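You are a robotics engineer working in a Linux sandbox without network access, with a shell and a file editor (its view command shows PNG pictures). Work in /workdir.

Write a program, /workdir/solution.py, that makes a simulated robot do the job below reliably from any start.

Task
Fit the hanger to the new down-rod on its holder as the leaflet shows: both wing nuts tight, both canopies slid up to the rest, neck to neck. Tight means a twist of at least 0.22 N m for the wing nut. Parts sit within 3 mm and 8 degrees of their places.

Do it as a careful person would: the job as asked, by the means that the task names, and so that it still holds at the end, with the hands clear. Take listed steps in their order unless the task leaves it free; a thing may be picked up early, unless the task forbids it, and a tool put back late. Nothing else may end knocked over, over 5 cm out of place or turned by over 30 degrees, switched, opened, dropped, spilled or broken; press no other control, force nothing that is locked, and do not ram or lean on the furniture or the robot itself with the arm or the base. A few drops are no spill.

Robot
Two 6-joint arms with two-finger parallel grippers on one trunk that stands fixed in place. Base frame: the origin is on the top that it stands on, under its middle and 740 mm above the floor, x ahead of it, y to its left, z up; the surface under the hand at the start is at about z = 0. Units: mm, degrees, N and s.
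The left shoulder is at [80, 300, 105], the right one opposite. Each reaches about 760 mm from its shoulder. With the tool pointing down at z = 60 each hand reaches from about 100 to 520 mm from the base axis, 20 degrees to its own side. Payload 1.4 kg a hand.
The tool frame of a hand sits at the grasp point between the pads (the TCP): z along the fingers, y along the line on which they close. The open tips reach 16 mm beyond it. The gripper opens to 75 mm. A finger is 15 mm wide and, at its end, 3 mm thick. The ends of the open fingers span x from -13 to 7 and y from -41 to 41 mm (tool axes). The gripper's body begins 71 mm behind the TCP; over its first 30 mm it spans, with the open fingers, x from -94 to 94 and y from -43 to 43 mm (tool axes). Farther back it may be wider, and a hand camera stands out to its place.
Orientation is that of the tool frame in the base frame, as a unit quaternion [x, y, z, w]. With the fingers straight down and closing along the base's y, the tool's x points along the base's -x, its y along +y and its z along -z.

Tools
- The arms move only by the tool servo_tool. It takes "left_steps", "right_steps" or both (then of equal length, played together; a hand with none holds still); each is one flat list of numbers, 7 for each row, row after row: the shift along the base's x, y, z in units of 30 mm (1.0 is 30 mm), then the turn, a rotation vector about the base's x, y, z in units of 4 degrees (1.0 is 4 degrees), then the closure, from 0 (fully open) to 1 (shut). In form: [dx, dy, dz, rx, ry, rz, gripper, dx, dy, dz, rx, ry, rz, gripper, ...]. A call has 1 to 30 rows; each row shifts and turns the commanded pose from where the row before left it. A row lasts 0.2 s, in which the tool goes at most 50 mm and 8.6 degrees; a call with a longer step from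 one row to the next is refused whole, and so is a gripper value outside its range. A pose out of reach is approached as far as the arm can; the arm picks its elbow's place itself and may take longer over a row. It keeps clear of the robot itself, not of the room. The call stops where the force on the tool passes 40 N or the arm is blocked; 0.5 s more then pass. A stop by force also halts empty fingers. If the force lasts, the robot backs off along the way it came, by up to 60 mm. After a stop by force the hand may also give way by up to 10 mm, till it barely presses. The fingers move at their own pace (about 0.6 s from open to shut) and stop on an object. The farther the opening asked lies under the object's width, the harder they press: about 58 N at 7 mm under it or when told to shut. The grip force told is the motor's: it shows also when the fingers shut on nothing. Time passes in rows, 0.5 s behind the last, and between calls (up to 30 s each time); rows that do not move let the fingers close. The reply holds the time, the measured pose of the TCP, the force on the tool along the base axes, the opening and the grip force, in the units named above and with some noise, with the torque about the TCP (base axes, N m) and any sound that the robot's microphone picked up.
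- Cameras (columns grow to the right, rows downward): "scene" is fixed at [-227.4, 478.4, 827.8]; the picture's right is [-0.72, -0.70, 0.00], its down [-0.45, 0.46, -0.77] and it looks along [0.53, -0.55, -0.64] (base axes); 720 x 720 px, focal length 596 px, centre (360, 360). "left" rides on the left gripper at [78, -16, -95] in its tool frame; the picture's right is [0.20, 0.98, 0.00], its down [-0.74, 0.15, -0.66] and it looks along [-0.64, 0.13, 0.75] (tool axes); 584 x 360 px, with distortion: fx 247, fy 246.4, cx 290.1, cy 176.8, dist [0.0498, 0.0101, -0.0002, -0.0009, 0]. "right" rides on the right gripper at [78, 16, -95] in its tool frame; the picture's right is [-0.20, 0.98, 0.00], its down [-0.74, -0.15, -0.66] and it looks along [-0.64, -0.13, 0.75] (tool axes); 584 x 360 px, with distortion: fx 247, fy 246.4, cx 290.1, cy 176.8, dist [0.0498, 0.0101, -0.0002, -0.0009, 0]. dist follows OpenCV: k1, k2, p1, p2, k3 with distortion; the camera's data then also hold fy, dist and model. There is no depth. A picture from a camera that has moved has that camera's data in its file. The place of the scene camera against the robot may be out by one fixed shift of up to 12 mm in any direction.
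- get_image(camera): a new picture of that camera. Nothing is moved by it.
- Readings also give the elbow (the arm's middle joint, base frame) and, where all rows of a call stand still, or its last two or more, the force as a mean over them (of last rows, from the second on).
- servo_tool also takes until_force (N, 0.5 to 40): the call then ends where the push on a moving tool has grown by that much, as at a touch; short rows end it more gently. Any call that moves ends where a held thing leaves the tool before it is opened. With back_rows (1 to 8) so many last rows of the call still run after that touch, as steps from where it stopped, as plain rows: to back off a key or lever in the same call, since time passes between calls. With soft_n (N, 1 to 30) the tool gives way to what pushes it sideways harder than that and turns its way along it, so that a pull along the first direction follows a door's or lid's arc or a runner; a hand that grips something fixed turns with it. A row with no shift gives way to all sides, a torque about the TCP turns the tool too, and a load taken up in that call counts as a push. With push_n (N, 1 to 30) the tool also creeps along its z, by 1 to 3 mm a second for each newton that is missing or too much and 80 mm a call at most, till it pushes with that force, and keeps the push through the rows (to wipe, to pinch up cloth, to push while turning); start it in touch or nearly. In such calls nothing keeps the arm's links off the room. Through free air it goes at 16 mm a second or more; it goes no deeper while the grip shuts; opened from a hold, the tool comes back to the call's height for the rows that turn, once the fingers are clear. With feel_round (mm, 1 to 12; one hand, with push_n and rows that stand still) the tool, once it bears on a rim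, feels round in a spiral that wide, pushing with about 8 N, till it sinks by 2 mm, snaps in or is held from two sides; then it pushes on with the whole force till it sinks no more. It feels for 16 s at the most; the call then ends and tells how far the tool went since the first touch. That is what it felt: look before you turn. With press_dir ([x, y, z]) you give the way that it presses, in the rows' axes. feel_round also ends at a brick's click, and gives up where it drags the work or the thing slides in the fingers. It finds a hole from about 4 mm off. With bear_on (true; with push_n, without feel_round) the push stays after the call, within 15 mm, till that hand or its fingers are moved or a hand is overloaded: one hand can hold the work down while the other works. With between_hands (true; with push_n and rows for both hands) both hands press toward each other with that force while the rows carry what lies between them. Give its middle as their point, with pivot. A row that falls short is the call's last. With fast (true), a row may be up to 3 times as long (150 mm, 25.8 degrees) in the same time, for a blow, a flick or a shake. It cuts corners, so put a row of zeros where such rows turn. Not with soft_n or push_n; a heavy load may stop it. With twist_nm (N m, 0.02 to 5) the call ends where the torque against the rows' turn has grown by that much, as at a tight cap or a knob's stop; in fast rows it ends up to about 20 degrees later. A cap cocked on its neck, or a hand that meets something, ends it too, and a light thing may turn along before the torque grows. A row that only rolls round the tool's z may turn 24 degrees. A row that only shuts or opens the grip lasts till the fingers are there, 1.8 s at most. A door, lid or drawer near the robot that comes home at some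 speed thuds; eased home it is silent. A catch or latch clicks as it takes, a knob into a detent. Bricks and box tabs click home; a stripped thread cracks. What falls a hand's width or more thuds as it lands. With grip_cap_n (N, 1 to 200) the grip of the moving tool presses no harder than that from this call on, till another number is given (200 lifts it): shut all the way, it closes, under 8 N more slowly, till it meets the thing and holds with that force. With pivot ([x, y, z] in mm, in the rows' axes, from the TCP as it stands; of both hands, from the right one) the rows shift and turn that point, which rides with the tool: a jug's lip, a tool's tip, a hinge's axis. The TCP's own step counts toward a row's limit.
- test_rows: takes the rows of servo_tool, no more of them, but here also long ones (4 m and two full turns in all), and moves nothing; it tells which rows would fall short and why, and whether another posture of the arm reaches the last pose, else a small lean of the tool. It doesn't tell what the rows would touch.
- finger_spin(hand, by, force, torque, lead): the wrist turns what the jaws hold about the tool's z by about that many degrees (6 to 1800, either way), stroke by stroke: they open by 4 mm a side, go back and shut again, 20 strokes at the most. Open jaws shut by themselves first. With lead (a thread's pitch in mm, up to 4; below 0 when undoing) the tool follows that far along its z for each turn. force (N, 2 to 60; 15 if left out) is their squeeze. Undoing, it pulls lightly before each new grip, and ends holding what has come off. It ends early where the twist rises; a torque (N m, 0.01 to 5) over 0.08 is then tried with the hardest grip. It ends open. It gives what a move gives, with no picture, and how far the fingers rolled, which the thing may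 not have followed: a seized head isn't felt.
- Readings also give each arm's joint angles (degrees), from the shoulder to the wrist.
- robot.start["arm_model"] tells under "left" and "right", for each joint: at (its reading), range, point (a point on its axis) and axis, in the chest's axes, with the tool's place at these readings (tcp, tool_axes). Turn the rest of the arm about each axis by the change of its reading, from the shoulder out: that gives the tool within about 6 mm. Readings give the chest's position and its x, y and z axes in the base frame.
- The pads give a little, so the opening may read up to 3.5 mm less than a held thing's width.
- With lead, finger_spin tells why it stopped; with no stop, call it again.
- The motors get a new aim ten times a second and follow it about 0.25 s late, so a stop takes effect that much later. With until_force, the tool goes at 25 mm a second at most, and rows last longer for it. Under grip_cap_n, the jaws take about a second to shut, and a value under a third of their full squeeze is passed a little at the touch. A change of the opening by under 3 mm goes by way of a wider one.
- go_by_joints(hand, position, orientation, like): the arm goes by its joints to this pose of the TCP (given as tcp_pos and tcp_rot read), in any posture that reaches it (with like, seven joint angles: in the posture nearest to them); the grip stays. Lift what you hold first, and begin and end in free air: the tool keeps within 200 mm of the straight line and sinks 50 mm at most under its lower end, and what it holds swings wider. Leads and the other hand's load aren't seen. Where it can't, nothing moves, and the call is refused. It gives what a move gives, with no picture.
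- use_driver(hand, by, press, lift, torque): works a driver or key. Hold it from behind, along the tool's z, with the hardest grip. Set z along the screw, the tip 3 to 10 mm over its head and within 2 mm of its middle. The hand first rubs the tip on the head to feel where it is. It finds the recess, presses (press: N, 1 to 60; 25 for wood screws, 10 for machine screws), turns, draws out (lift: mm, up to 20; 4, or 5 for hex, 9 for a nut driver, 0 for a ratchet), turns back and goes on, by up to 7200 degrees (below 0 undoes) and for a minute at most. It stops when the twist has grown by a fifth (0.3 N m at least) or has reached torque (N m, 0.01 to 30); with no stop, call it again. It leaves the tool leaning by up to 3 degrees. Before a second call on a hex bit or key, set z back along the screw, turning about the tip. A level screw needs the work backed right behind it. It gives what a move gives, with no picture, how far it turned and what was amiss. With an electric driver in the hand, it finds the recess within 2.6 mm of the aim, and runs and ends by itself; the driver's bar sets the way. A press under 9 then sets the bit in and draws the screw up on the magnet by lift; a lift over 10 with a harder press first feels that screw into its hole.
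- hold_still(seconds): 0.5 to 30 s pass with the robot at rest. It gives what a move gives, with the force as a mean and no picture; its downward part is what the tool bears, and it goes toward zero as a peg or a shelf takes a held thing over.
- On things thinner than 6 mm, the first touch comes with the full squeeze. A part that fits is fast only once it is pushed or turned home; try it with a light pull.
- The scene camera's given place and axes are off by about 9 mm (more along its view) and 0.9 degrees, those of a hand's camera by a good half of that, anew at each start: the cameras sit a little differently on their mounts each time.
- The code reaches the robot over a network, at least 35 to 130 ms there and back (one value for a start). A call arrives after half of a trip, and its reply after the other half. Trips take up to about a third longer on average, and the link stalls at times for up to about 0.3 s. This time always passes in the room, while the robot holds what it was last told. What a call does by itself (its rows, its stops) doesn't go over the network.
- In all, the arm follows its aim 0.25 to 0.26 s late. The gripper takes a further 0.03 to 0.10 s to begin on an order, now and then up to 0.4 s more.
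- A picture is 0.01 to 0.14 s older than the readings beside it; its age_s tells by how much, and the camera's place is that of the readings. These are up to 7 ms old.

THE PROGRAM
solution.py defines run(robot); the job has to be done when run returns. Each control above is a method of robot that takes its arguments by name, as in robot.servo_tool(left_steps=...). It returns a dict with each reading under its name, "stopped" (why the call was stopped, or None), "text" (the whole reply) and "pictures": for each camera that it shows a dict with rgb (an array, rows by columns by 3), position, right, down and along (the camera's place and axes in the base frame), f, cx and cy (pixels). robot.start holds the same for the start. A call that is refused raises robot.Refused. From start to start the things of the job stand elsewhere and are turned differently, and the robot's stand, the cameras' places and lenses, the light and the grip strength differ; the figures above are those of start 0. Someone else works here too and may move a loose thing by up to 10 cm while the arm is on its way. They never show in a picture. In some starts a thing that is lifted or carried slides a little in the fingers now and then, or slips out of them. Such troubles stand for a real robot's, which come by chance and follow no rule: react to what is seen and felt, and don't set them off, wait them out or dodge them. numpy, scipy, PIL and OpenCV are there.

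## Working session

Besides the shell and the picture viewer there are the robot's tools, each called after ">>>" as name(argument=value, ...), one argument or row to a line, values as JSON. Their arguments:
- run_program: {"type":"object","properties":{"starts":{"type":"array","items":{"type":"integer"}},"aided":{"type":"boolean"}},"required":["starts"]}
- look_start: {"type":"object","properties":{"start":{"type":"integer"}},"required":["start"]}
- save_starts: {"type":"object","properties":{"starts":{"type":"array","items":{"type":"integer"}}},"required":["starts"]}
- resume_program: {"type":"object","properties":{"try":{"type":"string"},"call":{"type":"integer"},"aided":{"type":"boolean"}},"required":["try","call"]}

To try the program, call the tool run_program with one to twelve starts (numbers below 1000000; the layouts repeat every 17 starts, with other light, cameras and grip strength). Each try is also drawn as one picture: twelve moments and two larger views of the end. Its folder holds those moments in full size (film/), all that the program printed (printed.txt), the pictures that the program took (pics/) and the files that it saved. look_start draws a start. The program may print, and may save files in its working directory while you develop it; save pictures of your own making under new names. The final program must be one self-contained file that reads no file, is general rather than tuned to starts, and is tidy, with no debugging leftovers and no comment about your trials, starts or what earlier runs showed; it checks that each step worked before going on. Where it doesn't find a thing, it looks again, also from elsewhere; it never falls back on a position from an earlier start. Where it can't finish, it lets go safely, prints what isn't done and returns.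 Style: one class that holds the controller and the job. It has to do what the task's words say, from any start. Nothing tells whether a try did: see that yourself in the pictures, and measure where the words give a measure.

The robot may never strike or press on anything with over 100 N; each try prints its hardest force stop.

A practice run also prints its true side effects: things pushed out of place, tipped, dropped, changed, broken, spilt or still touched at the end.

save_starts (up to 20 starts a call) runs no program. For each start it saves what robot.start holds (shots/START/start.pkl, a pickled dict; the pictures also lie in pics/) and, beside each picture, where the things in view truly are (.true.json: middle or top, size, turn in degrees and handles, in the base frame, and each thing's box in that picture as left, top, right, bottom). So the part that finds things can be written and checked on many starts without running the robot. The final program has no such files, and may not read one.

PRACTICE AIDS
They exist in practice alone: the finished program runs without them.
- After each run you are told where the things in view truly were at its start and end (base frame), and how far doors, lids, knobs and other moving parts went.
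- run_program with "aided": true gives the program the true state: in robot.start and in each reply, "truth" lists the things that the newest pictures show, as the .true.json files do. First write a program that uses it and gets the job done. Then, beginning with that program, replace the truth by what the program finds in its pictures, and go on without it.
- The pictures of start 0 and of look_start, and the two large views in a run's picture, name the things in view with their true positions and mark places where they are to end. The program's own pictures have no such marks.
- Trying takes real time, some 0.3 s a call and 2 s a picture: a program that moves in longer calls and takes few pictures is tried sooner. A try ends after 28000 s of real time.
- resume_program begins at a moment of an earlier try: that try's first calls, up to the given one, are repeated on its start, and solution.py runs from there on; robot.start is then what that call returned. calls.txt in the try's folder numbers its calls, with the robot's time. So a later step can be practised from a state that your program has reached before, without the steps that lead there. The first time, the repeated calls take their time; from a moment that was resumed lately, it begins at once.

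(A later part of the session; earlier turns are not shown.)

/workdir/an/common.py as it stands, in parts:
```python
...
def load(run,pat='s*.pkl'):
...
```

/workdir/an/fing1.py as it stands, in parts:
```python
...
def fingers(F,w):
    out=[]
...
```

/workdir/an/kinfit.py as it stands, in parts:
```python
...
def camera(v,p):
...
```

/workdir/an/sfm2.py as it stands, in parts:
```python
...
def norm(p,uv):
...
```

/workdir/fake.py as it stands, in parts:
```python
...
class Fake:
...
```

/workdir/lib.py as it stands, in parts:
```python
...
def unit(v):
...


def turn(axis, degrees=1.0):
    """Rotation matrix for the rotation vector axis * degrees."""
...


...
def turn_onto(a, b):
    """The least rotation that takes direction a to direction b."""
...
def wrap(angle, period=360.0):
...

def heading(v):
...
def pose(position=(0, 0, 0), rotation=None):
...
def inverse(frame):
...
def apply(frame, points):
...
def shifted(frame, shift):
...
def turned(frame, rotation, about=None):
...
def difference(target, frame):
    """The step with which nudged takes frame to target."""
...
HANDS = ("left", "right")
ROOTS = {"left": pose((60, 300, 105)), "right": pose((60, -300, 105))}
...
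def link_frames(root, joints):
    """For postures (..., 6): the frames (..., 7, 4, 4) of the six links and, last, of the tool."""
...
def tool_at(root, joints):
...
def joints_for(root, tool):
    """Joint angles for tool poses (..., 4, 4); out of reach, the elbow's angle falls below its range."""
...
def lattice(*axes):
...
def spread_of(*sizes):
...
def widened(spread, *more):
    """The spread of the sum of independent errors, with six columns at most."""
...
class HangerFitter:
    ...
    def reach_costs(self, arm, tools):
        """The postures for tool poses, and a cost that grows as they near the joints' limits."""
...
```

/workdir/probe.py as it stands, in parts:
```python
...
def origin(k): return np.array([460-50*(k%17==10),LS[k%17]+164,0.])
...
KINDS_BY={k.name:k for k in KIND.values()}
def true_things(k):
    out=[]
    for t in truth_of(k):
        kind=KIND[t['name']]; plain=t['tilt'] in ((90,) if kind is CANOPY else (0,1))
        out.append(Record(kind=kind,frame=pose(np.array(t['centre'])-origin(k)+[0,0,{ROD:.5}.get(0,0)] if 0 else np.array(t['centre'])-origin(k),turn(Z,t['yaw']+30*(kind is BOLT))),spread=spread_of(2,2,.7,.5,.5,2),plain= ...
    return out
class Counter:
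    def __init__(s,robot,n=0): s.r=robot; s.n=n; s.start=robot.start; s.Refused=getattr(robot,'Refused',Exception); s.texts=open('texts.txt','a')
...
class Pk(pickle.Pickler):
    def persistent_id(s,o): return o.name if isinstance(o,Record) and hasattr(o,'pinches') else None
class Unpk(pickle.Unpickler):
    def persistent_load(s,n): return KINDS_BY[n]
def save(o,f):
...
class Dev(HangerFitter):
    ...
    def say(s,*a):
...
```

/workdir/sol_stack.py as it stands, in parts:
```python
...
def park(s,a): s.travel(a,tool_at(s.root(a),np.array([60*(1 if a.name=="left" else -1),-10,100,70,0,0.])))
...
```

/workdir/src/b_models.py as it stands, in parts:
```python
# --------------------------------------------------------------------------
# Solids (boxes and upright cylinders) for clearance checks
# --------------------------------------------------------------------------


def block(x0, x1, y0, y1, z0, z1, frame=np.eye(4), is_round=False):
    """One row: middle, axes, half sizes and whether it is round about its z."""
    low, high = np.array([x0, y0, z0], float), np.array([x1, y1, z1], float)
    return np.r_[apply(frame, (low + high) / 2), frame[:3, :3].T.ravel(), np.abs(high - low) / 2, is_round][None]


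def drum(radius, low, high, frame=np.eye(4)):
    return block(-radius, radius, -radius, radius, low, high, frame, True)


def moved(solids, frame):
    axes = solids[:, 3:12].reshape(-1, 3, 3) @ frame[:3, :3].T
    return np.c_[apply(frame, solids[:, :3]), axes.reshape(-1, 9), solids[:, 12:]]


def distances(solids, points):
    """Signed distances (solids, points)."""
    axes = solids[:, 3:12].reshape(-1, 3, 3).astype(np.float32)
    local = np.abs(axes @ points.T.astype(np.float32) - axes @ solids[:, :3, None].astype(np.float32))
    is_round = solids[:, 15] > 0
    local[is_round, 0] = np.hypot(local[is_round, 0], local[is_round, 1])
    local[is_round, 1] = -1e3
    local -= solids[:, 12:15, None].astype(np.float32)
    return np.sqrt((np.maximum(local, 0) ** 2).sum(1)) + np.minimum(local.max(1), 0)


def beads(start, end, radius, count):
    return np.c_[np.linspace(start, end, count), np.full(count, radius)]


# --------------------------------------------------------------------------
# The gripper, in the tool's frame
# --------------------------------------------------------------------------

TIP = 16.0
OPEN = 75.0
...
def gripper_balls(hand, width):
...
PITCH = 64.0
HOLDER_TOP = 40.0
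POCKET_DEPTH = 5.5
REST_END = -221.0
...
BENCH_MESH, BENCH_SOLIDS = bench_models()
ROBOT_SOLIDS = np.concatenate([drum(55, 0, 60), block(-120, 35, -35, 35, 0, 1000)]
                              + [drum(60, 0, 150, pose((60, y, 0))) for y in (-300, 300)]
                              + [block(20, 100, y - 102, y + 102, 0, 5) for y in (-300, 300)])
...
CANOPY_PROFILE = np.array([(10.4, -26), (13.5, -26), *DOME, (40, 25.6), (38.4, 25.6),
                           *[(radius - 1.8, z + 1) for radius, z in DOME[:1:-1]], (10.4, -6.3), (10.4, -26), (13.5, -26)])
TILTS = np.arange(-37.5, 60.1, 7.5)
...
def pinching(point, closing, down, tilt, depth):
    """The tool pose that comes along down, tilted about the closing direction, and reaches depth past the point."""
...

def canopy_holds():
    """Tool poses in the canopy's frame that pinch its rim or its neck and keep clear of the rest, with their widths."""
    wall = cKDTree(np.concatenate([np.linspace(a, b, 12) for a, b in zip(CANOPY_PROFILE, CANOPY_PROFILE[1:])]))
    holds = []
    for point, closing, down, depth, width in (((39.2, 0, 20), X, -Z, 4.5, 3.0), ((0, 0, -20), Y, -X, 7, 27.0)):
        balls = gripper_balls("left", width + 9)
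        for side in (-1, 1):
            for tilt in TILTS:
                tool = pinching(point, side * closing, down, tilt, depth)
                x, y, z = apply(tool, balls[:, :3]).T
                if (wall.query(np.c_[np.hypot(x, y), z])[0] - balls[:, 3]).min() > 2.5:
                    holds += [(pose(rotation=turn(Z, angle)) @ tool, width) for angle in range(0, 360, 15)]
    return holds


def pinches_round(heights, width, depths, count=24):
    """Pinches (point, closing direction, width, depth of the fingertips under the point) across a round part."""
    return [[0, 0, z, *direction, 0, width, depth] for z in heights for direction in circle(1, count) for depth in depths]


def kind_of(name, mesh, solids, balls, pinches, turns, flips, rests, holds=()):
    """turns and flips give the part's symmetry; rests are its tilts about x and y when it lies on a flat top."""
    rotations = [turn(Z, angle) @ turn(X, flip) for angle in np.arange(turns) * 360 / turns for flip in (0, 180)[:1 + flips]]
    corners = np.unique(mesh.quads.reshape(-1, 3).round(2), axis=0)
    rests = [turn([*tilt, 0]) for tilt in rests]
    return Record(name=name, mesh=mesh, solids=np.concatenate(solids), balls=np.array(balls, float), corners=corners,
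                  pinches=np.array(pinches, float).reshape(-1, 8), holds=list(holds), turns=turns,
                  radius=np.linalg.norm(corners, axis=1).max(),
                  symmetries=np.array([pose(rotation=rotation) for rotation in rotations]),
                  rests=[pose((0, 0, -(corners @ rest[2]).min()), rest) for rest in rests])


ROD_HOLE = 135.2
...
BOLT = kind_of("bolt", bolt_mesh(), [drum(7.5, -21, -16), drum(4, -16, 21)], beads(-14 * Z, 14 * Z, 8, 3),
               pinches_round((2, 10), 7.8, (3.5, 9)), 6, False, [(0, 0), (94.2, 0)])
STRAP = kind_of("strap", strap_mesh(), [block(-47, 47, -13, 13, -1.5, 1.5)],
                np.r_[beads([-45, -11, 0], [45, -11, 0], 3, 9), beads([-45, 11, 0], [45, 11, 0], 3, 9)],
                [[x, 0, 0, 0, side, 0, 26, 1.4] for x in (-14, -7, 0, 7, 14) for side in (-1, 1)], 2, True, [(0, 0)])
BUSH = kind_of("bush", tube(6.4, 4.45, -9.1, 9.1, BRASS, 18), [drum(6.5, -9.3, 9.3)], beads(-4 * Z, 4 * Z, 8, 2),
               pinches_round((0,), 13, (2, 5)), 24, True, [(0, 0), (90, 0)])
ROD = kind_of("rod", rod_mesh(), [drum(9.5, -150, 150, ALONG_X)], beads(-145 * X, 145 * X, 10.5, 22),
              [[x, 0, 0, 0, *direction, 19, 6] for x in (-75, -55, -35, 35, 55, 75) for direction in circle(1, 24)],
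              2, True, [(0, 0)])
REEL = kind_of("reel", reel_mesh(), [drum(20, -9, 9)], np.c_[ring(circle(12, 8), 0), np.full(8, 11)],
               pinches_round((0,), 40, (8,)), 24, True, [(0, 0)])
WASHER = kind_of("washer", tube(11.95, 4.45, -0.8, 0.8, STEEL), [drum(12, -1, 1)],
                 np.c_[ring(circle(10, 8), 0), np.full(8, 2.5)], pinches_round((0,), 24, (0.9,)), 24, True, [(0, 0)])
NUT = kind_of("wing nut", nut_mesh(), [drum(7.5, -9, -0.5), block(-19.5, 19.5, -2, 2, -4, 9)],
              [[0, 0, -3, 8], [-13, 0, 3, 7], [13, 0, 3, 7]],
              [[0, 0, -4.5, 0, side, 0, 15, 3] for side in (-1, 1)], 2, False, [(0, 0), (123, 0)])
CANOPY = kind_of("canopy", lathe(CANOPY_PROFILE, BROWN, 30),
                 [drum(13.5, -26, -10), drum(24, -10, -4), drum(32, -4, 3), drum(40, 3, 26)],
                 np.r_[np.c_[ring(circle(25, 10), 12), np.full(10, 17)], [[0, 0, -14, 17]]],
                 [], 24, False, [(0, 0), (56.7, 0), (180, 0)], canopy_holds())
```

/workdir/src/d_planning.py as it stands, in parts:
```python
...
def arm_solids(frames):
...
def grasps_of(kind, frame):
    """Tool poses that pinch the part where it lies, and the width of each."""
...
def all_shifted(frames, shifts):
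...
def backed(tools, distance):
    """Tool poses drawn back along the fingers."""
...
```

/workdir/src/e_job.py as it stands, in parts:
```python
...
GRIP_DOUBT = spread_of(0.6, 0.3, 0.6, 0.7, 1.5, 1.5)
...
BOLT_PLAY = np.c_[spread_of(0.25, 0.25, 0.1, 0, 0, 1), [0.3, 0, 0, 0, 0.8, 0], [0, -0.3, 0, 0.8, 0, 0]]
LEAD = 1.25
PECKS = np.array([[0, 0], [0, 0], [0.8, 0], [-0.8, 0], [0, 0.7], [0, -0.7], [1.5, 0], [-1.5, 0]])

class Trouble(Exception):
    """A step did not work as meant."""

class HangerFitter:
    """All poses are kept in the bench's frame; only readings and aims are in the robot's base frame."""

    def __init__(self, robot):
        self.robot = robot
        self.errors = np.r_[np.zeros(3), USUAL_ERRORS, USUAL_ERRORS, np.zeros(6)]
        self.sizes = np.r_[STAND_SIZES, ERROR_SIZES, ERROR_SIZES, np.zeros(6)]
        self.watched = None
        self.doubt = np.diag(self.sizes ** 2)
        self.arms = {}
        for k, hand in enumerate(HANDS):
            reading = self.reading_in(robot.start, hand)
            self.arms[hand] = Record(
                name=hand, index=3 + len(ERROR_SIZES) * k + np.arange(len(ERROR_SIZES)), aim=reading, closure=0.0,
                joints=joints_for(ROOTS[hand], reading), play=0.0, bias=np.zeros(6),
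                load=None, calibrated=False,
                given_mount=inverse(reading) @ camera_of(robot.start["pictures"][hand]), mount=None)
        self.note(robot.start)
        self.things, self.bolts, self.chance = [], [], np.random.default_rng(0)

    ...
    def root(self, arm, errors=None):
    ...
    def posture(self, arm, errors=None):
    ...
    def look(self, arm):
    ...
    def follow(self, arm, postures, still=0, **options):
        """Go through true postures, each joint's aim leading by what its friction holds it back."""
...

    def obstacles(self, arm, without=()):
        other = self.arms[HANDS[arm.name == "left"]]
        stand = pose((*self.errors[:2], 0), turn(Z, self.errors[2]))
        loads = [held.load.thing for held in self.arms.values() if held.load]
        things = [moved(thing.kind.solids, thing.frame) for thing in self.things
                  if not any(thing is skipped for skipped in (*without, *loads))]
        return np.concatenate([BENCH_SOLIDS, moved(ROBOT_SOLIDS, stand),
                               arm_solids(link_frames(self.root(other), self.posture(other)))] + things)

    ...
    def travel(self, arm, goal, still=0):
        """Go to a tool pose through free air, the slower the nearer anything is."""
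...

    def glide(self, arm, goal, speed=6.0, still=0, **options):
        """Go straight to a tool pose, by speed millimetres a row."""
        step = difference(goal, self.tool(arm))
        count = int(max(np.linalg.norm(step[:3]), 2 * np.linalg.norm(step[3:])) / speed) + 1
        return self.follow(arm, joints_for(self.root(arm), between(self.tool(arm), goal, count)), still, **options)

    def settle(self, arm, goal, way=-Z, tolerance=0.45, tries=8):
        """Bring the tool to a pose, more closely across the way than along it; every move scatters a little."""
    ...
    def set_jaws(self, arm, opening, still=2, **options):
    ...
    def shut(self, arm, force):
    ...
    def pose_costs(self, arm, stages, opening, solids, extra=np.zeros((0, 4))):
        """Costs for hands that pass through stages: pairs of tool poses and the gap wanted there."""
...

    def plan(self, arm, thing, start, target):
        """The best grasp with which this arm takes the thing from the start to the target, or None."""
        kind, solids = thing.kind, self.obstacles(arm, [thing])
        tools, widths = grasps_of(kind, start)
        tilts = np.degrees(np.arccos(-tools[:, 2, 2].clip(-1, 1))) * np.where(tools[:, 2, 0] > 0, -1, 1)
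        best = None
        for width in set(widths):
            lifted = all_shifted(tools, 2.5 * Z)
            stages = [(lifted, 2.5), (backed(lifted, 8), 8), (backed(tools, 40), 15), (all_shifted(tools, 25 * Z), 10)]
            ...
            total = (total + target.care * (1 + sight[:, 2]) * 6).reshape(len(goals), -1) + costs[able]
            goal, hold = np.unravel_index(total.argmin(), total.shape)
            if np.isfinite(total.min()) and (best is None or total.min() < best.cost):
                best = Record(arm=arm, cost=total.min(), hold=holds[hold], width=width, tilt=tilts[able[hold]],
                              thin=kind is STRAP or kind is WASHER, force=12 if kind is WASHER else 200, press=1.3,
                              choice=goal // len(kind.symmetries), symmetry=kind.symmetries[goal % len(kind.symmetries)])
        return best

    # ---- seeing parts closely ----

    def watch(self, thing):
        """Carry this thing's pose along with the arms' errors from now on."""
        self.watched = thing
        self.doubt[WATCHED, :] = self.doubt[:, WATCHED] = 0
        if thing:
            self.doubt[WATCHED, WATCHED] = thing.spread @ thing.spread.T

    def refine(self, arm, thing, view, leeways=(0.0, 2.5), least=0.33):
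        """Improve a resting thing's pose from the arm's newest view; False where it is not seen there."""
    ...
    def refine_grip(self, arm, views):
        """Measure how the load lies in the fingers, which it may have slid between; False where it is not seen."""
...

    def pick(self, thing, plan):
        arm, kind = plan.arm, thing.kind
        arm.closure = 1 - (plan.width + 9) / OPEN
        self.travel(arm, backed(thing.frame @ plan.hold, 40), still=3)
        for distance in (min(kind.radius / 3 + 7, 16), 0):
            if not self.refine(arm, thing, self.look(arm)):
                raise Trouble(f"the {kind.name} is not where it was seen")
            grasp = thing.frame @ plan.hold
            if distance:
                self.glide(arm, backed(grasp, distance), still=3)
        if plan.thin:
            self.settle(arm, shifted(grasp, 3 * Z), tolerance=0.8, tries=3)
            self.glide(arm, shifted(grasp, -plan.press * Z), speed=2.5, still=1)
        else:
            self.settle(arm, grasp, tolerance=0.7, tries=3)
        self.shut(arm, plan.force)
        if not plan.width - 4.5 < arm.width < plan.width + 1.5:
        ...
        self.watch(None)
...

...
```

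```bash
cd /workdir && python - <<'E'
p='src/b_models.py'; s=open(p).read()
a=s.index('def canopy_holds'); b=s.index('def pinches_round')
s=s[:a]+'''def canopy_holds():
    """Tool poses in the canopy's frame that pinch its rim or its neck and keep clear of the rest, with their widths."""
    wall = cKDTree(np.concatenate([np.linspace(a, b, 12) for a, b in zip(CANOPY_PROFILE, CANOPY_PROFILE[1:])]))
    holds = []
    for side in (-1, 1):
        for tilt in TILTS:
            rim = pinching((39.2, -side * np.interp(tilt, (0, 60), (-2, 5)), 20), side * X, -Z, tilt, 4.5)
            neck = pinching((0, 0, -21), side * Y, -X, tilt, 7)
            for tool, width, opening, least in ((rim, 3.0, 15, 2.5), (neck, 27.0, 30.5, 1.6)):
                balls = gripper_balls("left", opening)
                x, y, z = apply(tool, balls[:, :3]).T
                if (wall.query(np.c_[np.hypot(x, y), z])[0] - balls[:, 3]).min() > least:
                    holds += [(pose(rotation=turn(Z, angle)) @ tool, width) for angle in range(0, 360, 15)]
    return holds


'''+s[b:]
s=s.replace("def kind_of(name, mesh, solids, balls, pinches, turns, flips, rests, holds=()):","def kind_of(name, mesh, solids, balls, pinches, turns, flips, rests, holds=(), slack=9, force=200):")
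s=s.replace("holds=list(holds), turns=turns,","holds=list(holds), slack=slack, force=force, turns=turns,")
s=s.replace("[(0, 0), (56.7, 0), (180, 0)], canopy_holds())","[(0, 0), (56.7, 0), (180, 0)], canopy_holds(), slack=12)")
s=s.replace("pinches_round((0,), 24, (0.9,)), 24, True, [(0, 0)])","pinches_round((0,), 24, (0.9,)), 24, True, [(0, 0)],\n                 force=12)")
s+='''

# --------------------------------------------------------------------------
# The leaflet's steps
# --------------------------------------------------------------------------

LEAD = 1.25
BOLT_TOP = 76.5
ROD_HEIGHT = 52.5
ROD_END = -PITCH - ROD_HOLE - 150.2
NUT_HEIGHT = 76.0


def target_of(frames, entry=0.0, marks=((0, 0, 0),), bolts=(), way=-Z, approach=18.0, sweep=0, care=1.0):
    """Where a part goes: it meets its place entry before home, going along way; marks are the mouths of its bores."""
    return Record(frames=frames, entry=entry, marks=np.array(marks, float), bolts=bolts, way=way, approach=approach,
                  sweep=sweep, care=care)


def in_pocket(bolt):
    floor = HOLDER_TOP - POCKET_DEPTH
    return target_of([pose((0, -PITCH * bolt, floor + 21))], POCKET_DEPTH, [(0, -PITCH * bolt, floor)])


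def over_bolts(bolts, bottom, height, aside=0.0):
    marks = np.array([(0, -PITCH * bolt, bottom) for bolt in bolts])
    return target_of([pose(marks.mean(0) + (0, aside, height / 2), turn(Z, 90))], BOLT_TOP - bottom, marks, bolts)


def on_thread(bolt, sweep):
    frames = [pose((0, -PITCH * bolt, NUT_HEIGHT), turn(Z, yaw)) for yaw in range(0, 180, 15)]
    bottom = NUT_HEIGHT - 8.7
    return target_of(frames, BOLT_TOP - bottom, [(0, -PITCH * bolt, bottom)], (bolt,), sweep=sweep, care=0.3)


def on_rod(rim_first, home=True):
    """A canopy's place on the rod: home, or only so far on that it hangs safely."""
    middle = (REST_END - 25.6 - 52 * (not rim_first)) if home else ROD_END + (38 if rim_first else 8)
    mouth = middle + (-6.3 if rim_first else 26)
    frame = pose((0, middle, ROD_HEIGHT), turn(X, -90 if rim_first else 90))
    return target_of([frame], mouth - ROD_END, [(0, mouth, ROD_HEIGHT)], way=Y, approach=45 if rim_first else 18, care=0.5)


STEPS = [("the outer bolt", BOLT, [in_pocket(0)]),
         ("the inner bolt", BOLT, [in_pocket(1)]),
         ("the lower strap", STRAP, [over_bolts((0, 1), HOLDER_TOP, 3)]),
         ("the bush", BUSH, [over_bolts((0,), 43, 18.6)]),
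         ("the rod", ROD, [over_bolts((1,), 43, 19, -ROD_HOLE)]),
         ("the reel", REEL, [over_bolts((0,), 43, 18)]),
         ("the upper strap", STRAP, [over_bolts((0, 1), 62, 3)]),
         ("the outer washer", WASHER, [over_bolts((0,), 65.3, 2)]),
         ("the inner washer", WASHER, [over_bolts((1,), 65.3, 2)]),
         ("the inner wing nut", NUT, [on_thread(1, sweep) for sweep in (150, 120, 105)]),
         ("the outer wing nut", NUT, [on_thread(0, sweep) for sweep in (150, 120, 105)]),
         ("the first canopy", CANOPY, [on_rod(True), on_rod(True, home=False)]),
         ("the second canopy", CANOPY, [on_rod(False), on_rod(False, home=False)])]
'''
open(p,'w').write(s)

p='src/e_job.py'; s=open(p).read()
s=s.replace("LEAD = 1.25\n","ROD_PLAY = np.c_[spread_of(0.3, 0.4, 0.3, 0.05, 1, 0.01), [0.8, 0, 0, 0, 0, 0.34]]\nPARKED = np.array([70.0, -25, 105, 70, 0, 0])\nTIGHT = 0.4\n")
s=s.replace("load=None, calibrated=False,","load=None, parked=PARKED * [1 - 2 * k, 1, 1, 1, 1, 1],")
s=s.replace('''    def obstacles(self, arm, without=()):
        other = self.arms[HANDS[arm.name == "left"]]
''','''    def other(self, arm):
        return self.arms[HANDS[arm.name == "left"]]

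    def stand(self):
        return pose((*self.errors[:2], 0), turn(Z, self.errors[2]))

    def obstacles(self, arm, without=(), planning=False):
        """All that this arm must keep off; when planning, the other arm counts as parked."""
        other = self.other(arm)
''')
s=s.replace('''        stand = pose((*self.errors[:2], 0), turn(Z, self.errors[2]))
        loads =''','''        loads =''')
s=s.replace('''        return np.concatenate([BENCH_SOLIDS, moved(ROBOT_SOLIDS, stand),
                               arm_solids(link_frames(self.root(other), self.posture(other)))] + things)''','''        links = link_frames(self.root(other), other.parked if planning else self.posture(other))
        return np.concatenate([BENCH_SOLIDS, moved(ROBOT_SOLIDS, self.stand()), arm_solids(links)] + things)''')
s=s.replace('''    def glide(self''','''    def park(self, arm):
        if np.abs(self.posture(arm) - arm.parked).max() > 5:
            self.travel(arm, tool_at(self.root(arm), arm.parked))

    def glide(self''')
a=s.index('    def plan(self'); b=s.index('    # ---- seeing parts closely')
s=s[:a]+'''    def holds_for(self, arm, thing, frame, solids):
        """The grasps of the thing lying at this frame that the arm can make: holds in its frame, widths and costs."""
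        tools, widths = grasps_of(thing.kind, frame)
        costs = (np.degrees(np.arccos(-tools[:, 2, 2].clip(-1, 1))) / 35) ** 2
        for width in set(widths):
            own = tools[widths == width]
            costs[widths == width] += self.pose_costs(arm, visits(own, 25 * Z), width + thing.kind.slack, solids)
        able = np.isfinite(costs)
        return Record(holds=inverse(frame) @ tools[able], widths=widths[able], costs=costs[able])

    def plan(self, arm, thing, grasps, target, solids):
        """The best of these grasps with which the arm takes the thing to the target, or None."""
        kind, best = thing.kind, None
        goals = np.concatenate([frame @ kind.symmetries for frame in target.frames])
        for width in set(grasps.widths):
            holds = grasps.holds[grasps.widths == width]
            ends = (goals[:, None] @ holds).reshape(-1, 4, 4)
            stages = visits(ends, -target.way * (target.entry + target.approach))
            stages += [(turned(np.eye(4), turn(Z, -angle), target.marks[0]) @ stages[0][0], 6)
                       for angle in np.arange(target.sweep, 0, -30)]
            costs = self.pose_costs(arm, stages, width + kind.slack - 2, solids)
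            sight = unit(np.repeat(goals[:, :3, 3], len(holds), 0) - (ends @ arm.mount)[:, :3, 3])
            costs = (costs + 6 * target.care * (1 + sight[:, 2])).reshape(len(goals), -1)
            costs += grasps.costs[grasps.widths == width]
            goal, hold = np.unravel_index(costs.argmin(), costs.shape)
            if costs.min() < (best.cost if best else np.inf):
                best = Record(arm=arm, thing=thing, target=target, cost=costs.min(), hold=holds[hold], width=width,
                              goal=goals[goal], staging=False)
        return best

    def best_plan(self, thing, grasps, targets, solids):
        """The best plan of both arms; the later targets are second choices."""
        best = None
        for rank, target in enumerate(targets):
            for hand, arm in self.arms.items():
                if len(grasps[hand].holds) and (best is None or best.cost > 1.5 * rank):
                    plan = self.plan(arm, thing, grasps[hand], target, solids[hand])
                    if plan and (best is None or plan.cost + 1.5 * rank < best.cost):
                        best, plan.cost = plan, plan.cost + 1.5 * rank
        return best

    def free_spots(self, thing):
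        """Places on the mat with room around them, the roomiest and handiest first."""
        spots = lattice(np.arange(-300, -40, 20), np.arange(-620, 380, 20), [20])
        solids = self.obstacles(self.arms["left"], [thing], planning=True)
        room = distances(solids, spots * [1, 1, 0.2]).min(0) - min(thing.kind.radius, 60)
        reach = np.min([np.abs(np.linalg.norm(spots - self.root(arm)[:3, 3], axis=1) - 370)
                        for arm in self.arms.values()], 0)
        merit = np.minimum(room, 60) - reach / 5 - np.linalg.norm(spots - thing.frame[:3, 3], axis=1) / 20
        chosen = []
        for spot in spots[np.argsort(-merit)][:(room > 12).sum()]:
            if room[(spots == spot).all(1)][0] > 12 and all(np.linalg.norm(spot - other) > 70 for other in chosen):
                chosen.append(spot)
        return np.array(chosen) * [1, 1, 0]

    def staging_plan(self, thing, grasps, targets, solids, limit):
        """A plan to lay the thing down where it can be taken anew for the targets, at a cost under the limit."""
        kind, best, found = thing.kind, None, 0
        rests = kind.rests[1:2] if kind is CANOPY else kind.rests[:1]
        rounded = kind.turns > 2 and kind is not CANOPY
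        for spot in self.free_spots(thing):
            for rest, yaw in [(rest, yaw) for rest in rests for yaw in range(0, 1 if rounded else 360, 30)]:
                frame = pose(spot, turn(Z, yaw)) @ rest
                if distances(solids["left"], apply(frame, kind.corners[::5])).min() < 8:
                    continue
                anew = {hand: self.holds_for(arm, thing, frame, solids[hand]) for hand, arm in self.arms.items()}
                second = self.best_plan(thing, anew, targets, solids)
                if second and second.cost < limit:
                    first = self.best_plan(thing, grasps, [target_of([frame], care=0.2)], solids)
                    if first and max(first.cost, second.cost) < limit:
                        found += 1
                        first.cost, first.staging = first.cost + second.cost, True
                        best = first if best is None or first.cost < best.cost else best
            if found > 2 or best and best.cost < 6:
                break
        return best

    def choose(self, kind, targets):
        """Which part of the kind to take and how: straight to a target if that is easy, else to a better place."""
        options = []
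        for thing in self.things:
            if thing.kind is kind and not thing.done:
                solids = {hand: self.obstacles(arm, [thing], planning=True) for hand, arm in self.arms.items()}
                grasps = {hand: self.holds_for(arm, thing, thing.frame, solids[hand]) for hand, arm in self.arms.items()}
                options.append((self.best_plan(thing, grasps, targets, solids), thing, grasps, solids))
        direct = min((plan for plan, *_ in options if plan), key=lambda plan: plan.cost, default=None)
        if direct and (direct.cost < 7 or direct.thing.staged):
            return direct
        options.sort(key=lambda option: min(np.min(own.costs, initial=99) for own in option[2].values()))
        for _, thing, grasps, solids in options:
            if any(len(own.holds) for own in grasps.values()):
                staging = self.staging_plan(thing, grasps, targets, solids, direct.cost - 1 if direct else np.inf)
                if staging:
                    return staging
        return direct

'''+s[b:]
a=s.index('    def pick(self')
s=s[:a]+'''    def grasp(self, plan):
        """Close in on the plan's part by sight and take hold of it."""
        arm, thing, kind = plan.arm, plan.thing, plan.thing.kind
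        self.park(self.other(arm))
        arm.closure = 1 - (plan.width + kind.slack) / OPEN
        self.travel(arm, backed(thing.frame @ plan.hold, 40), still=3)
        for distance in (min(kind.radius / 3 + 7, 18), 0):
            if not self.refine(arm, thing, self.look(arm)):
                raise Missing(thing)
            tool = thing.frame @ plan.hold
            if distance:
                self.glide(arm, backed(tool, distance), still=3)
        if kind is STRAP or kind is WASHER:
            self.settle(arm, shifted(tool, 3 * Z), tolerance=0.8, tries=3)
            self.glide(arm, shifted(tool, -1.3 * Z), speed=2.5, still=1)
        else:
            self.settle(arm, tool, tolerance=0.7, tries=3)
        self.shut(arm, kind.force)
        if not max(plan.width - 4.5, 0.4) < arm.width < plan.width + 2.5:
            raise Trouble(f"the fingers missed the {kind.name}")
        grip = inverse(self.tool(arm)) @ thing.frame
        grip[1, 3] = inverse(plan.hold)[1, 3]
        self.watch(None)
        arm.load = Record(thing=thing, grip=grip, taken=grip, doubt=GRIP_DOUBT, spread=GRIP_DOUBT, share=0.5,
                          width=arm.width)

    def check_load(self, arm):
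        """Look at the load and measure how it lies in the fingers."""
        view = self.look(arm)
        if abs(arm.width - arm.load.width) > 3 or arm.width < 0.4 or not self.refine_grip(arm, [view]):
            raise Trouble(f"the {arm.load.thing.kind.name} has slipped")
        return view

    def let_go(self, arm, frame, spread):
        """Open the fingers on a load that rests at this frame, draw back and look whether it does."""
        thing = arm.load.thing
        self.set_jaws(arm, arm.load.width + thing.kind.slack)
        thing.frame, thing.spread, arm.load = frame, spread, None
        self.glide(arm, backed(self.tool(arm), 40), speed=8, still=3)
        view = self.look(arm)
        return view, self.refine(arm, thing, view)

    def put_down(self, arm, goal):
        self.travel(arm, shifted(goal, 18 * Z) @ inverse(arm.load.grip), still=2)
        self.check_load(arm)
        self.glide(arm, shifted(goal, -0.7 * Z) @ inverse(arm.load.grip), speed=3, still=2)
        thing = arm.load.thing
        if not self.let_go(arm, goal, spread_of(2, 2, 0.3, 2, 2, 5))[1]:
            raise Missing(thing)

    def measure_carriers(self, arm, view, way):
        """Find how the bolts stand in their pockets or, for what goes along it, how the rod lies."""
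        for thing, play in [(self.rod, ROD_PLAY)] if way is Y else [(bolt, BOLT_PLAY) for bolt in self.bolts]:
            thing.spread = widened(thing.spread * 0.5, play)
            self.watch(thing)
            self.refine(arm, thing, view, leeways=(0.0,), least=0.4)
        self.watch(None)

    def lined_up(self, goal, target, depth):
        """The goal, moved sideways to where the bolts or the rod are at that depth past their ends."""
        if target.way is Y:
            along = self.rod.frame[:3, 0] * np.sign(self.rod.frame[1, 0])
            post = self.rod.frame[:3, 3] + (max(depth, 0) - 150.2) * along
            return shifted(turned(goal, turn_onto(Y, along), target.marks[0]), (post - target.marks[0]) * [1, 0, 1])
        if not target.bolts:
            return goal
        posts = np.array([apply(self.bolts[k].frame, (21 - max(depth, 0)) * Z) for k in target.bolts])
        offsets = (posts - target.marks) * [1, 1, 0]
        yaw = np.degrees((offsets[-1, 0] - offsets[0, 0]) / PITCH)
        return shifted(turned(goal, turn(Z, yaw)), offsets.mean(0))

    def progress(self, plan, depth):
        """How far the load's bores have at least gone onto their places, and how far they are off them sideways."""
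        target = plan.target
        offsets = (apply(self.lined_up(plan.goal, target, depth) @ inverse(plan.goal), target.marks)
                   - apply(plan.thing.frame @ inverse(plan.goal), target.marks))
        along = offsets @ target.way
        return target.entry - along.max(), np.linalg.norm(offsets - along[:, None] * target.way, axis=1).max()

    def tool_for(self, plan, depth):
        """The tool pose that holds the load at this depth on its place."""
        place, target = self.lined_up(plan.goal, plan.target, depth), plan.target
        return shifted(place, (depth - target.entry) * target.way + plan.aside) @ inverse(plan.arm.load.grip)

    def engage(self, plan, push, enough):
        """Start the load onto its place by light tries, till a picture shows it centred and deep enough."""
        arm, target, way = plan.arm, plan.target, plan.target.way
        plan.aside = np.zeros(3)
        self.travel(arm, self.tool_for(plan, -target.approach), still=2)
        view = self.check_load(arm)
        sight = unit(np.cross(way, np.cross(target.marks.mean(0) - view.camera[:3, 3], way)))
        for attempt in range(12):
            if way is Y or plan.thing.kind is NUT:
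                self.measure_carriers(arm, view, way)
            self.glide(arm, self.tool_for(plan, -5), still=3)
            view = self.check_load(arm)
            plan.aside = PECKS[attempt % len(PECKS)] @ [sight, np.cross(way, sight)]
            self.settle(arm, self.tool_for(plan, -2), way, tries=4)
            self.glide(arm, self.tool_for(plan, push), speed=2.0, still=2)
            short = difference(self.tool_for(plan, push), self.tool(arm))[:3] @ way
            view = self.check_load(arm)
            depth, off = self.progress(plan, push)
            self.say("try", attempt, short, "depth", depth, "off", off)  #dev
            if enough(short, depth, off):
                return
        raise Trouble(f"the {plan.thing.kind.name} does not go onto its place")

    def slide_home(self, plan, depth):
        """Carry the load on from this depth in stages, easing back and looking where it sticks, and let go of it."""
        arm, thing, target, way, jams = plan.arm, plan.thing, plan.target, plan.target.way, 0
        while depth < target.entry + 1:
            depth = min(depth + (10 if way is Y else 7), target.entry + 1)
            self.glide(arm, self.tool_for(plan, depth), speed=2.5, still=1)
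            error = difference(self.tool_for(plan, min(depth, target.entry)), self.tool(arm))[:3]
            self.say("down", depth, error)  #dev
            if error @ way > 2.8 or np.linalg.norm(np.cross(error, way)) > 3:
                jams += 1
                if jams > 4:
                    raise Trouble(f"the {thing.kind.name} jams")
                depth -= max(error @ way, 0) + 2
                self.glide(arm, self.tool_for(plan, depth), still=3)
                self.check_load(arm)
        self.check_load(arm)
        self.say("home", target.entry, self.progress(plan, depth))  #dev
        view, seen = self.let_go(arm, self.lined_up(plan.goal, target, depth), spread_of(0.6, 0.6, 0.4, 1, 1, 1.5))
        if thing.kind is BOLT:
            self.bolts.append(thing)
        if thing.kind is ROD:
            self.rod = thing
        self.measure_carriers(arm, view, way)

    def push_canopy(self, thing, target):
        """Take a canopy that hangs on the rod anew and slide it home."""
        left = (target.frames[0] - thing.frame)[1, 3]
        solids = {hand: self.obstacles(arm, [thing, self.rod], planning=True) for hand, arm in self.arms.items()}
        start = shifted(target.frames[0], -left * Y)
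        grasps = {hand: self.holds_for(arm, thing, start, solids[hand]) for hand, arm in self.arms.items()}
        plans = [self.plan(arm, Record(kind=Record(**{**vars(CANOPY), "symmetries": np.eye(4)[None]})), grasps[hand],
                           target_of(target.frames, way=Y, approach=left / 2), solids[hand])
                 for hand, arm in self.arms.items() if len(grasps[hand].holds)]
        plan = min(filter(None, plans), key=lambda plan: plan.cost, default=None)
        if plan is None:
            raise Trouble("the canopy cannot be reached on the rod")
        plan.thing, plan.target, plan.aside, thing.frame = thing, target, np.zeros(3), start
        thing.spread = spread_of(1, 1, 1, 4, 1, 2)
        self.watch(None)
        self.grasp(plan)
        self.slide_home(plan, target.entry - left)

    # ---- the wing nuts ----

    def stroke(self, arm, axis, start, angle, **options):
        """Turn the hand clockwise about the upright axis, from the tool pose start, following the thread."""
        angles = np.linspace(0, angle, int(abs(angle) / 7.8) + 2)[1:]
        tools = [shifted(turned(start, turn(Z, -part), axis), -LEAD * part / 360 * Z) for part in angles]
        return self.follow(arm, joints_for(self.root(arm), np.array(tools)), **options)

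    def start_nut(self, plan):
        """Set the nut on its bolt's end and give it a first turn under a light push."""
        arm, nut = plan.arm, plan.thing
        self.engage(plan, 3, lambda short, depth, off: depth > 0.7 and off < 1.2)
        plan.axis = apply(self.bolts[plan.target.bolts[0]].frame, 21 * Z)
        plan.last_yaw, plan.frictions = heading(plan.goal[:3, 0]) - plan.target.sweep, [0.1]
        self.stroke(arm, plan.axis, self.tool_for(plan, 3), plan.target.sweep, still=1, twist_nm=0.3)
        self.check_load(arm)
        arm.load, nut.plan = None, plan
        nut.frame = pose((*plan.axis[:2], nut.frame[2, 3]), turn(Z, heading(nut.frame[:3, 0])))

    def nut_grip(self, plan, angle):
        """The tool pose at the nut's present height, that far before the end of the hand's stroke."""
        return pose((*plan.axis[:2], plan.thing.frame[2, 3]), turn(Z, plan.last_yaw + angle)) @ plan.hold

    def tighten(self, plan, snug=False):
        """Turn the nut by quarter turns, held in turn by its hub and its wings' ends, till the twist is reached."""
        arm, nut, least = plan.arm, plan.thing, min(plan.target.sweep - 90, 45)

        def room():
            return least + (heading(nut.frame[:3, 0]) - plan.last_yaw - least) % 90

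        def now():
            return wrap(heading((self.tool(arm) @ inverse(plan.hold))[:3, 0]) - plan.last_yaw - 60) + 60

        for count in range(60):
            self.set_jaws(arm, 50)
            self.stroke(arm, plan.axis, self.nut_grip(plan, now()), now() - room() - 2, still=2)
            nut.spread = spread_of(0.4, 0.4, 0.4, 1, 1, 5)
            self.watch(nut)
            seen = self.refine(arm, nut, self.look(arm), least=0.45)
            angle, height = room(), nut.frame[2, 3]
            self.say("nut", count, seen, nut.frame[:3, 3], angle)  #dev
            if count == 12 and height > NUT_HEIGHT + 7:
                raise Trouble("the wing nut does not run down its thread")
            if abs(angle - now()) > 4:
                self.glide(arm, self.nut_grip(plan, angle))
            self.shut(arm, NUT.force)
            if arm.width < 10:
                raise Missing(nut)
            start = shifted(self.nut_grip(plan, angle), -Z * (height > NUT_HEIGHT + 6.5))
            if not snug and self.stroke(arm, plan.axis, start, angle, twist_nm=0.22):
                plan.frictions.append(self.reply[arm.name + "_torque"][2])
            twist = self.reply[arm.name + "_torque"][2] - np.median(plan.frictions)
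            while now() > 4 and twist < TIGHT:
                self.stroke(arm, plan.axis, self.nut_grip(plan, now() - 2.5 * max(twist, 0) / 0.55), 5, still=2)
                twist = self.reply[arm.name + "_torque"][2] - np.median(plan.frictions)
                self.say("twist", now(), twist)  #dev
            nut.frame = shifted(turned(nut.frame, turn(Z, now() - angle)), -LEAD * (angle - now()) / 360 * Z)
            snug = twist > 0.13
            if twist >= TIGHT:
                if height > NUT_HEIGHT + 2.5:
                    raise Trouble("the wing nut binds on its thread")
                self.set_jaws(arm, 50)
                self.watch(None)
                self.glide(arm, shifted(self.tool(arm), 35 * Z), speed=8)
                return
        raise Trouble("the wing nut does not come tight")

    def retighten(self, nut):
        plan, arm = nut.plan, nut.plan.arm
        self.park(self.other(arm))
        arm.closure = 1 - 50 / OPEN
        self.travel(arm, shifted(self.nut_grip(plan, 60), 35 * Z), still=2)
        self.look(arm)
        self.glide(arm, self.nut_grip(plan, 60))
        self.tighten(plan, snug=True)

    # ---- the job ----

    def fit_part(self, kind, targets):
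        """Fetch a part of this kind and fit it; False where it had to be laid down for another grasp first."""
        plan = self.choose(kind, targets)
        if plan is None:
            raise Trouble(f"no {kind.name} can be taken to its place")
        arm, thing = plan.arm, plan.thing
        self.say("PLAN", kind.name, arm.name, plan.cost, plan.staging, plan.width, plan.goal[:3, 3], plan.target.sweep)  #dev
        self.grasp(plan)
        self.glide(arm, shifted(self.tool(arm), 25 * Z), still=2)
        self.check_load(arm)
        if plan.staging:
            thing.staged = True
            self.put_down(arm, plan.goal)
            return False
        if kind is NUT:
            self.start_nut(plan)
            self.tighten(plan)
        else:
            self.engage(plan, 5, lambda short, depth, off: short < 2.2 and depth > 2.5 and off < 3.5)
            self.slide_home(plan, 5)
        if plan.target is not targets[0] and kind is CANOPY:
            self.push_canopy(thing, targets[0])
        thing.done = True
        return True
'''
s=s.replace('''class HangerFitter:''','''class Missing(Trouble):
    """A part is not where it was last seen."""


class HangerFitter:''')
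s=s.replace("self.things, self.bolts, self.chance = [], [], np.random.default_rng(0)","self.things, self.bolts, self.rod, self.chance = [], [], None, np.random.default_rng(0)")
open(p,'w').write(s)
p='src/d_planning.py'; s=open(p).read()
s+='''

def visits(tools, away):
    """The stages through which a hand comes to these poses and leaves them, each with the gap wanted there."""
    lifted = all_shifted(tools, 2.5 * Z)
    return [(lifted, 2.5), (backed(lifted, 10), 8), (backed(tools, 40), 15), (all_shifted(tools, away), 10)]
'''
open(p,'w').write(s)
s=open('probe.py').read()
s=s.replace("plain=plain,done=False))","plain=plain,done=False,staged=False))")
s=s.replace("    return out\n","""    for t in out:
        if t.kind is CANOPY and not t.plain: t.frame=pose(t.frame[:3,3],t.frame[:3,:3]@turn(Y,56.7*SIGN.get(k%17,1)))
    return out
SIGN={}
""")
s=s.replace('''def persistent_id(s,o): return o.name if isinstance(o,Record) and hasattr(o,'pinches') else None''','''def persistent_id(s,o): return o.name if isinstance(o,Record) and hasattr(o,'pinches') else 'Y' if o is Y else None''')
s=s.replace("def persistent_load(s,n): return KINDS_BY[n]","def persistent_load(s,n): return Y if n=='Y' else KINDS_BY[n]")
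open('probe.py','w').write(s)
E
cat > an/plantest.py <<'E'
from common import *
import os; os.chdir('/workdir/tmp')
import probe,fake
from probe import *
def fitter(k):
    s=HangerFitter(fake.Fake(k)); s.errors[:2]=-origin(k)[:2]; s.things=true_things(k)
    for a in s.arms.values(): a.mount=a.given_mount; a.joints=a.parked
    return s
if __name__=='__main__':
  for k in map(int,sys.argv[1:]):
    s=fitter(k); out=[]; t0=time.time()
    for name,kind,targets in STEPS:
        c=[t for t in s.things if t.kind is kind and not t.done]
        if not c: out.append(kind.name+' ?'); continue
        for n in range(2):
            p=s.choose(kind,targets)
            if p is None: out.append(kind.name.upper()+' NONE'); c[0].done=True; c[0].frame=targets[0].frames[0]; break
            p.thing.frame=p.goal; out.append(f'{kind.name[-4:]} {p.arm.name[0]}{p.cost:.1f}'+('>' if p.staging else '')+('' if p.staging or p.target is targets[0] else '*'))
            if p.staging: p.thing.staged=True
            else: p.thing.done=True; p.thing.frame=p.goal if kind is not CANOPY else targets[0].frames[0]; break
    print(k,'|'.join(out),round(time.time()-t0,1),flush=True)
E
cd an; python -c "
from plantest import *
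H=np.array([h for h,w in CANOPY.holds]); W=np.array([w for h,w in CANOPY.holds])
def tag(i): h=H[i]; return (int(W[i]),round(np.degrees(np.arctan2(-h[2,0],-h[2,2]) if W[i]<5 else np.arctan2(h[2,2],abs(h[2,0])))),'' if W[i]<5 else 'c' if h[2,0]>0 else 's')
print(sorted(tag(i) for i in range(0,len(H),24))); print(tool_at(ROOTS['left'],PARKED)[:3,3], link_frames(ROOTS['left'],PARKED)[:,:3,3])"
(timeout 500 python plantest.py 0 1 2 3 4 5 6 7 > ../tmp/p1.txt &  timeout 500 python plantest.py 8 9 10 11 12 13 14 15 16 > ../tmp/p2.txt; wait); cat ../tmp/p1.txt ../tmp/p2.txt
```

```text
[(3, -7, ''), (3, -7, ''), (3, 0, ''), (3, 0, ''), (3, 7, ''), (3, 7, ''), (3, 15, ''), (3, 15, ''), (3, 23, ''), (3, 23, ''), (3, 30, ''), (3, 30, ''), (3, 38, ''), (3, 38, ''), (3, 45, ''), (3, 45, ''), (3, 53, ''), (3, 53, ''), (3, 60, ''), (3, 60, ''), (27, -15, 'c'), (27, -7, 'c'), (27, 0, 'c'), (27, 7, 'c'), (27, 15, 'c'), (27, 23, 'c'), (27, 23, 's'), (27, 30, 'c'), (27, 30, 's'), (27, 38, 'c'), (27, 38, 's'), (27, 45, 's'), (27, 53, 's'), (27, 60, 's')]
[135.7  507.98 215.79] [[ 60.   300.   105.  ]
 [ 66.84 318.79 105.  ]
 [ 28.68 213.95 344.27]
 [107.64 430.89 445.9 ]
 [120.23 465.47 382.16]
 [120.23 465.47 382.16]
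 [135.7  507.98 215.79]]
0 bolt l5.4|bolt ?|trap r2.6|bush l6.2|rod r0.5|REEL NONE|trap r3.5|sher l0.8|sher r3.1| nut r5.1*| nut l5.6*|nopy r1.4>|nopy r1.3|canopy ? 10.4
1 bolt l0.5|bolt l0.5|trap l1.4|bush l0.8|rod l0.6|reel l1.0|trap l2.1|sher l0.6|sher l0.6| nut l4.0|WING NUT NONE|nopy r2.2>|nopy l1.7|nopy r3.9 15.0
2 bolt r0.6|bolt l6.1|trap r0.5|bush r4.1|rod r1.0|reel r0.9|trap r1.2|sher r0.8|sher r2.3| nut r3.9|WING NUT NONE|nopy r1.4>|nopy r1.3|nopy r5.2 10.3
3 bolt l0.5|bolt l0.5|trap l1.4|bush l0.8|rod r5.2|reel l0.6|trap l2.3|sher l0.6|sher l0.6| nut l3.6|WING NUT NONE|nopy r2.2>|nopy l1.7|nopy r4.5 14.2
4 bolt l0.5|bolt l4.9|trap l1.4|bush l0.8|rod l0.8|reel l3.4|trap l5.1|sher l0.6|sher l0.6| nut l3.3| nut l3.9|nopy r2.2>|nopy l1.7|nopy r3.9 13.1
5 bolt l0.5|bolt l1.2|trap l0.5|bush l0.8|rod l3.1|REEL NONE|trap l1.3|sher l0.6|sher l0.6| nut l4.0|WING NUT NONE|nopy r3.9>|nopy r3.3*|nopy r2.3 11.5
6 bolt l0.6|bolt l0.7|trap l2.8|bush l0.8|rod r1.1|reel l2.4|strap ?|sher l0.6|sher l0.6| nut l4.6*|WING NUT NONE|nopy r5.0|nopy r3.2 5.7
7 bolt r0.5|bolt r4.9|trap r1.4|bush r0.8|rod r1.0|reel r2.3|trap r2.3|sher r0.6|sher r0.6| nut r3.3|WING NUT NONE|nopy r2.0>|nopy r1.3|nopy r6.7>|nopy r5.8* 11.8
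8 bolt l0.6|bolt l0.5|trap l0.5|bush l0.8|rod r2.4|reel l0.6|trap l2.8|sher l0.6|sher l0.6| nut l3.9| nut l4.7|nopy r3.1>|nopy l2.6|nopy r0.1 15.9
9 bolt l0.6|bolt l1.1|trap l1.4|bush l0.8|rod l0.3|reel l0.6|trap l2.3|sher l0.6|sher l0.6|WING NUT NONE|WING NUT NONE|nopy r2.2>|nopy l1.7|CANOPY NONE 13.7
10 bolt r0.6|bolt r0.6|trap r0.5|bush r0.8|rod r0.1|reel r0.6|trap r0.6|sher r0.6|sher r0.6| nut r3.1|WING NUT NONE|nopy r1.3>|nopy r1.2|CANOPY NONE 13.1
11 bolt l1.5|bolt l5.2|trap l2.0|bush l1.1|rod r0.3|reel l0.9|trap l3.6|sher l0.9|sher l1.0| nut r5.5*| nut l8.8>| nut l5.1*|nopy r1.4>|nopy r1.3|nopy r2.6 102.9
12 bolt l1.2|bolt ?|trap l3.7|bush l1.1|rod r0.4|REEL NONE|trap l3.9|sher l0.9|sher l1.0| nut r5.8*|WING NUT NONE|nopy r1.3|nopy r2.6 6.1
13 bolt l0.5|bolt l0.5|trap l1.4|bush ?|rod l1.0|reel l0.6|trap l2.0|sher l0.6|sher l0.6| nut l3.3| nut l3.5>| nut l3.3|nopy r2.2>|nopy l1.7|nopy r4.9 18.5
14 bolt l0.6|bolt l5.2|trap l0.9|bush l0.8|rod r2.8|reel l0.6|trap l1.6|sher l0.6|sher l0.6| nut l3.9|WING NUT NONE|nopy r3.2>|nopy r3.1|nopy r2.5 10.7
15 bolt r0.7|bolt l6.1|trap r0.5|bush r2.3|rod r0.7|REEL NONE|trap r0.5|sher r0.7|sher r0.8|WING NUT NONE|WING NUT NONE|nopy r1.4>|nopy r1.3|nopy r3.6 10.8
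16 bolt l0.5|bolt l1.3|trap l0.9|bush l0.8|rod r1.5|reel l1.1|trap l2.8|sher l0.6|sher l0.6| nut l4.1>| nut l3.9|WING NUT NONE|nopy r3.2>|nopy r3.1|nopy r2.4 18.5
```

```bash
cd /workdir && python - <<'E'
p='src/b_models.py'; s=open(p).read()
s=s.replace("[[0, 0, -4.5, 0, side, 0, 15, 3] for side in (-1, 1)], 2, False","[[0, 0, -4.5, 0, side, 0, 15, 3] for side in (-1, 1)]\n              + [[0, 0, -4.5, side, 0, 0, 38.6, 3] for side in (-1, 1)], 2, False")
open(p,'w').write(s)
E
cd an; cat > t6.py <<'E'
from plantest import *
for k in range(17):
    s=fitter(k); o=[]
    for t in s.things:
        n=[]
        for a in s.arms.values():
            g=s.holds_for(a,t,t.frame,s.obstacles(a,[t],True)); n.append(np.min(g.costs,initial=99))
        if min(n)>2.5:
            tools,w=grasps_of(t.kind,t.frame); r=[np.isfinite(s.reach_costs(a,tools)[1]).sum() for a in s.arms.values()]
            o.append(f'{t.kind.name} {t.frame[:3,3].astype(int)} base {(t.frame[:2,3]+origin(k)[:2]).astype(int)} cost {min(n):.1f} reach {np.array(r)}')
    print(k,*o,sep='\n   ') if o else 0
E
python t6.py
```

```text
0
   reel [119 316   9] base [579 330] cost 99.0 reach [86  0]
1
   wing nut [105  93   9] base [565 407] cost 99.0 reach [17  0]
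2
   wing nut [-37  66   6] base [423 -20] cost 99.0 reach [26 34]
3
   wing nut [139 110   9] base [599 424] cost 99.0 reach [7 0]
5
   wing nut [ 51 318   9] base [511 532] cost 99.0 reach [15  0]
6
   wing nut [  26 -106   17] base [486  58] cost 99.0 reach [22 10]
7
   wing nut [ 43 304   9] base [503  18] cost 99.0 reach [15 11]
9
   canopy [ 119 -501   26] base [ 579 -187] cost 99.0 reach [  9 190]
   wing nut [ 35 299   9] base [495 613] cost 99.0 reach [10  0]
   wing nut [115 109   9] base [575 423] cost 99.0 reach [12  0]
10
   canopy [ -19 -537   26] base [ 391 -773] cost 99.0 reach [ 0 23]
   wing nut [149 124   9] base [ 559 -112] cost 99.0 reach [ 3 12]
11
   wing nut [18 44  9] base [478 108] cost 99.0 reach [23  5]
12
   reel [166 189   9] base [626 253] cost 99.0 reach [41  0]
15
   reel [173 108   9] base [633  22] cost 99.0 reach [17 14]
   wing nut [ 62 299   9] base [522 213] cost 99.0 reach [31  1]
```

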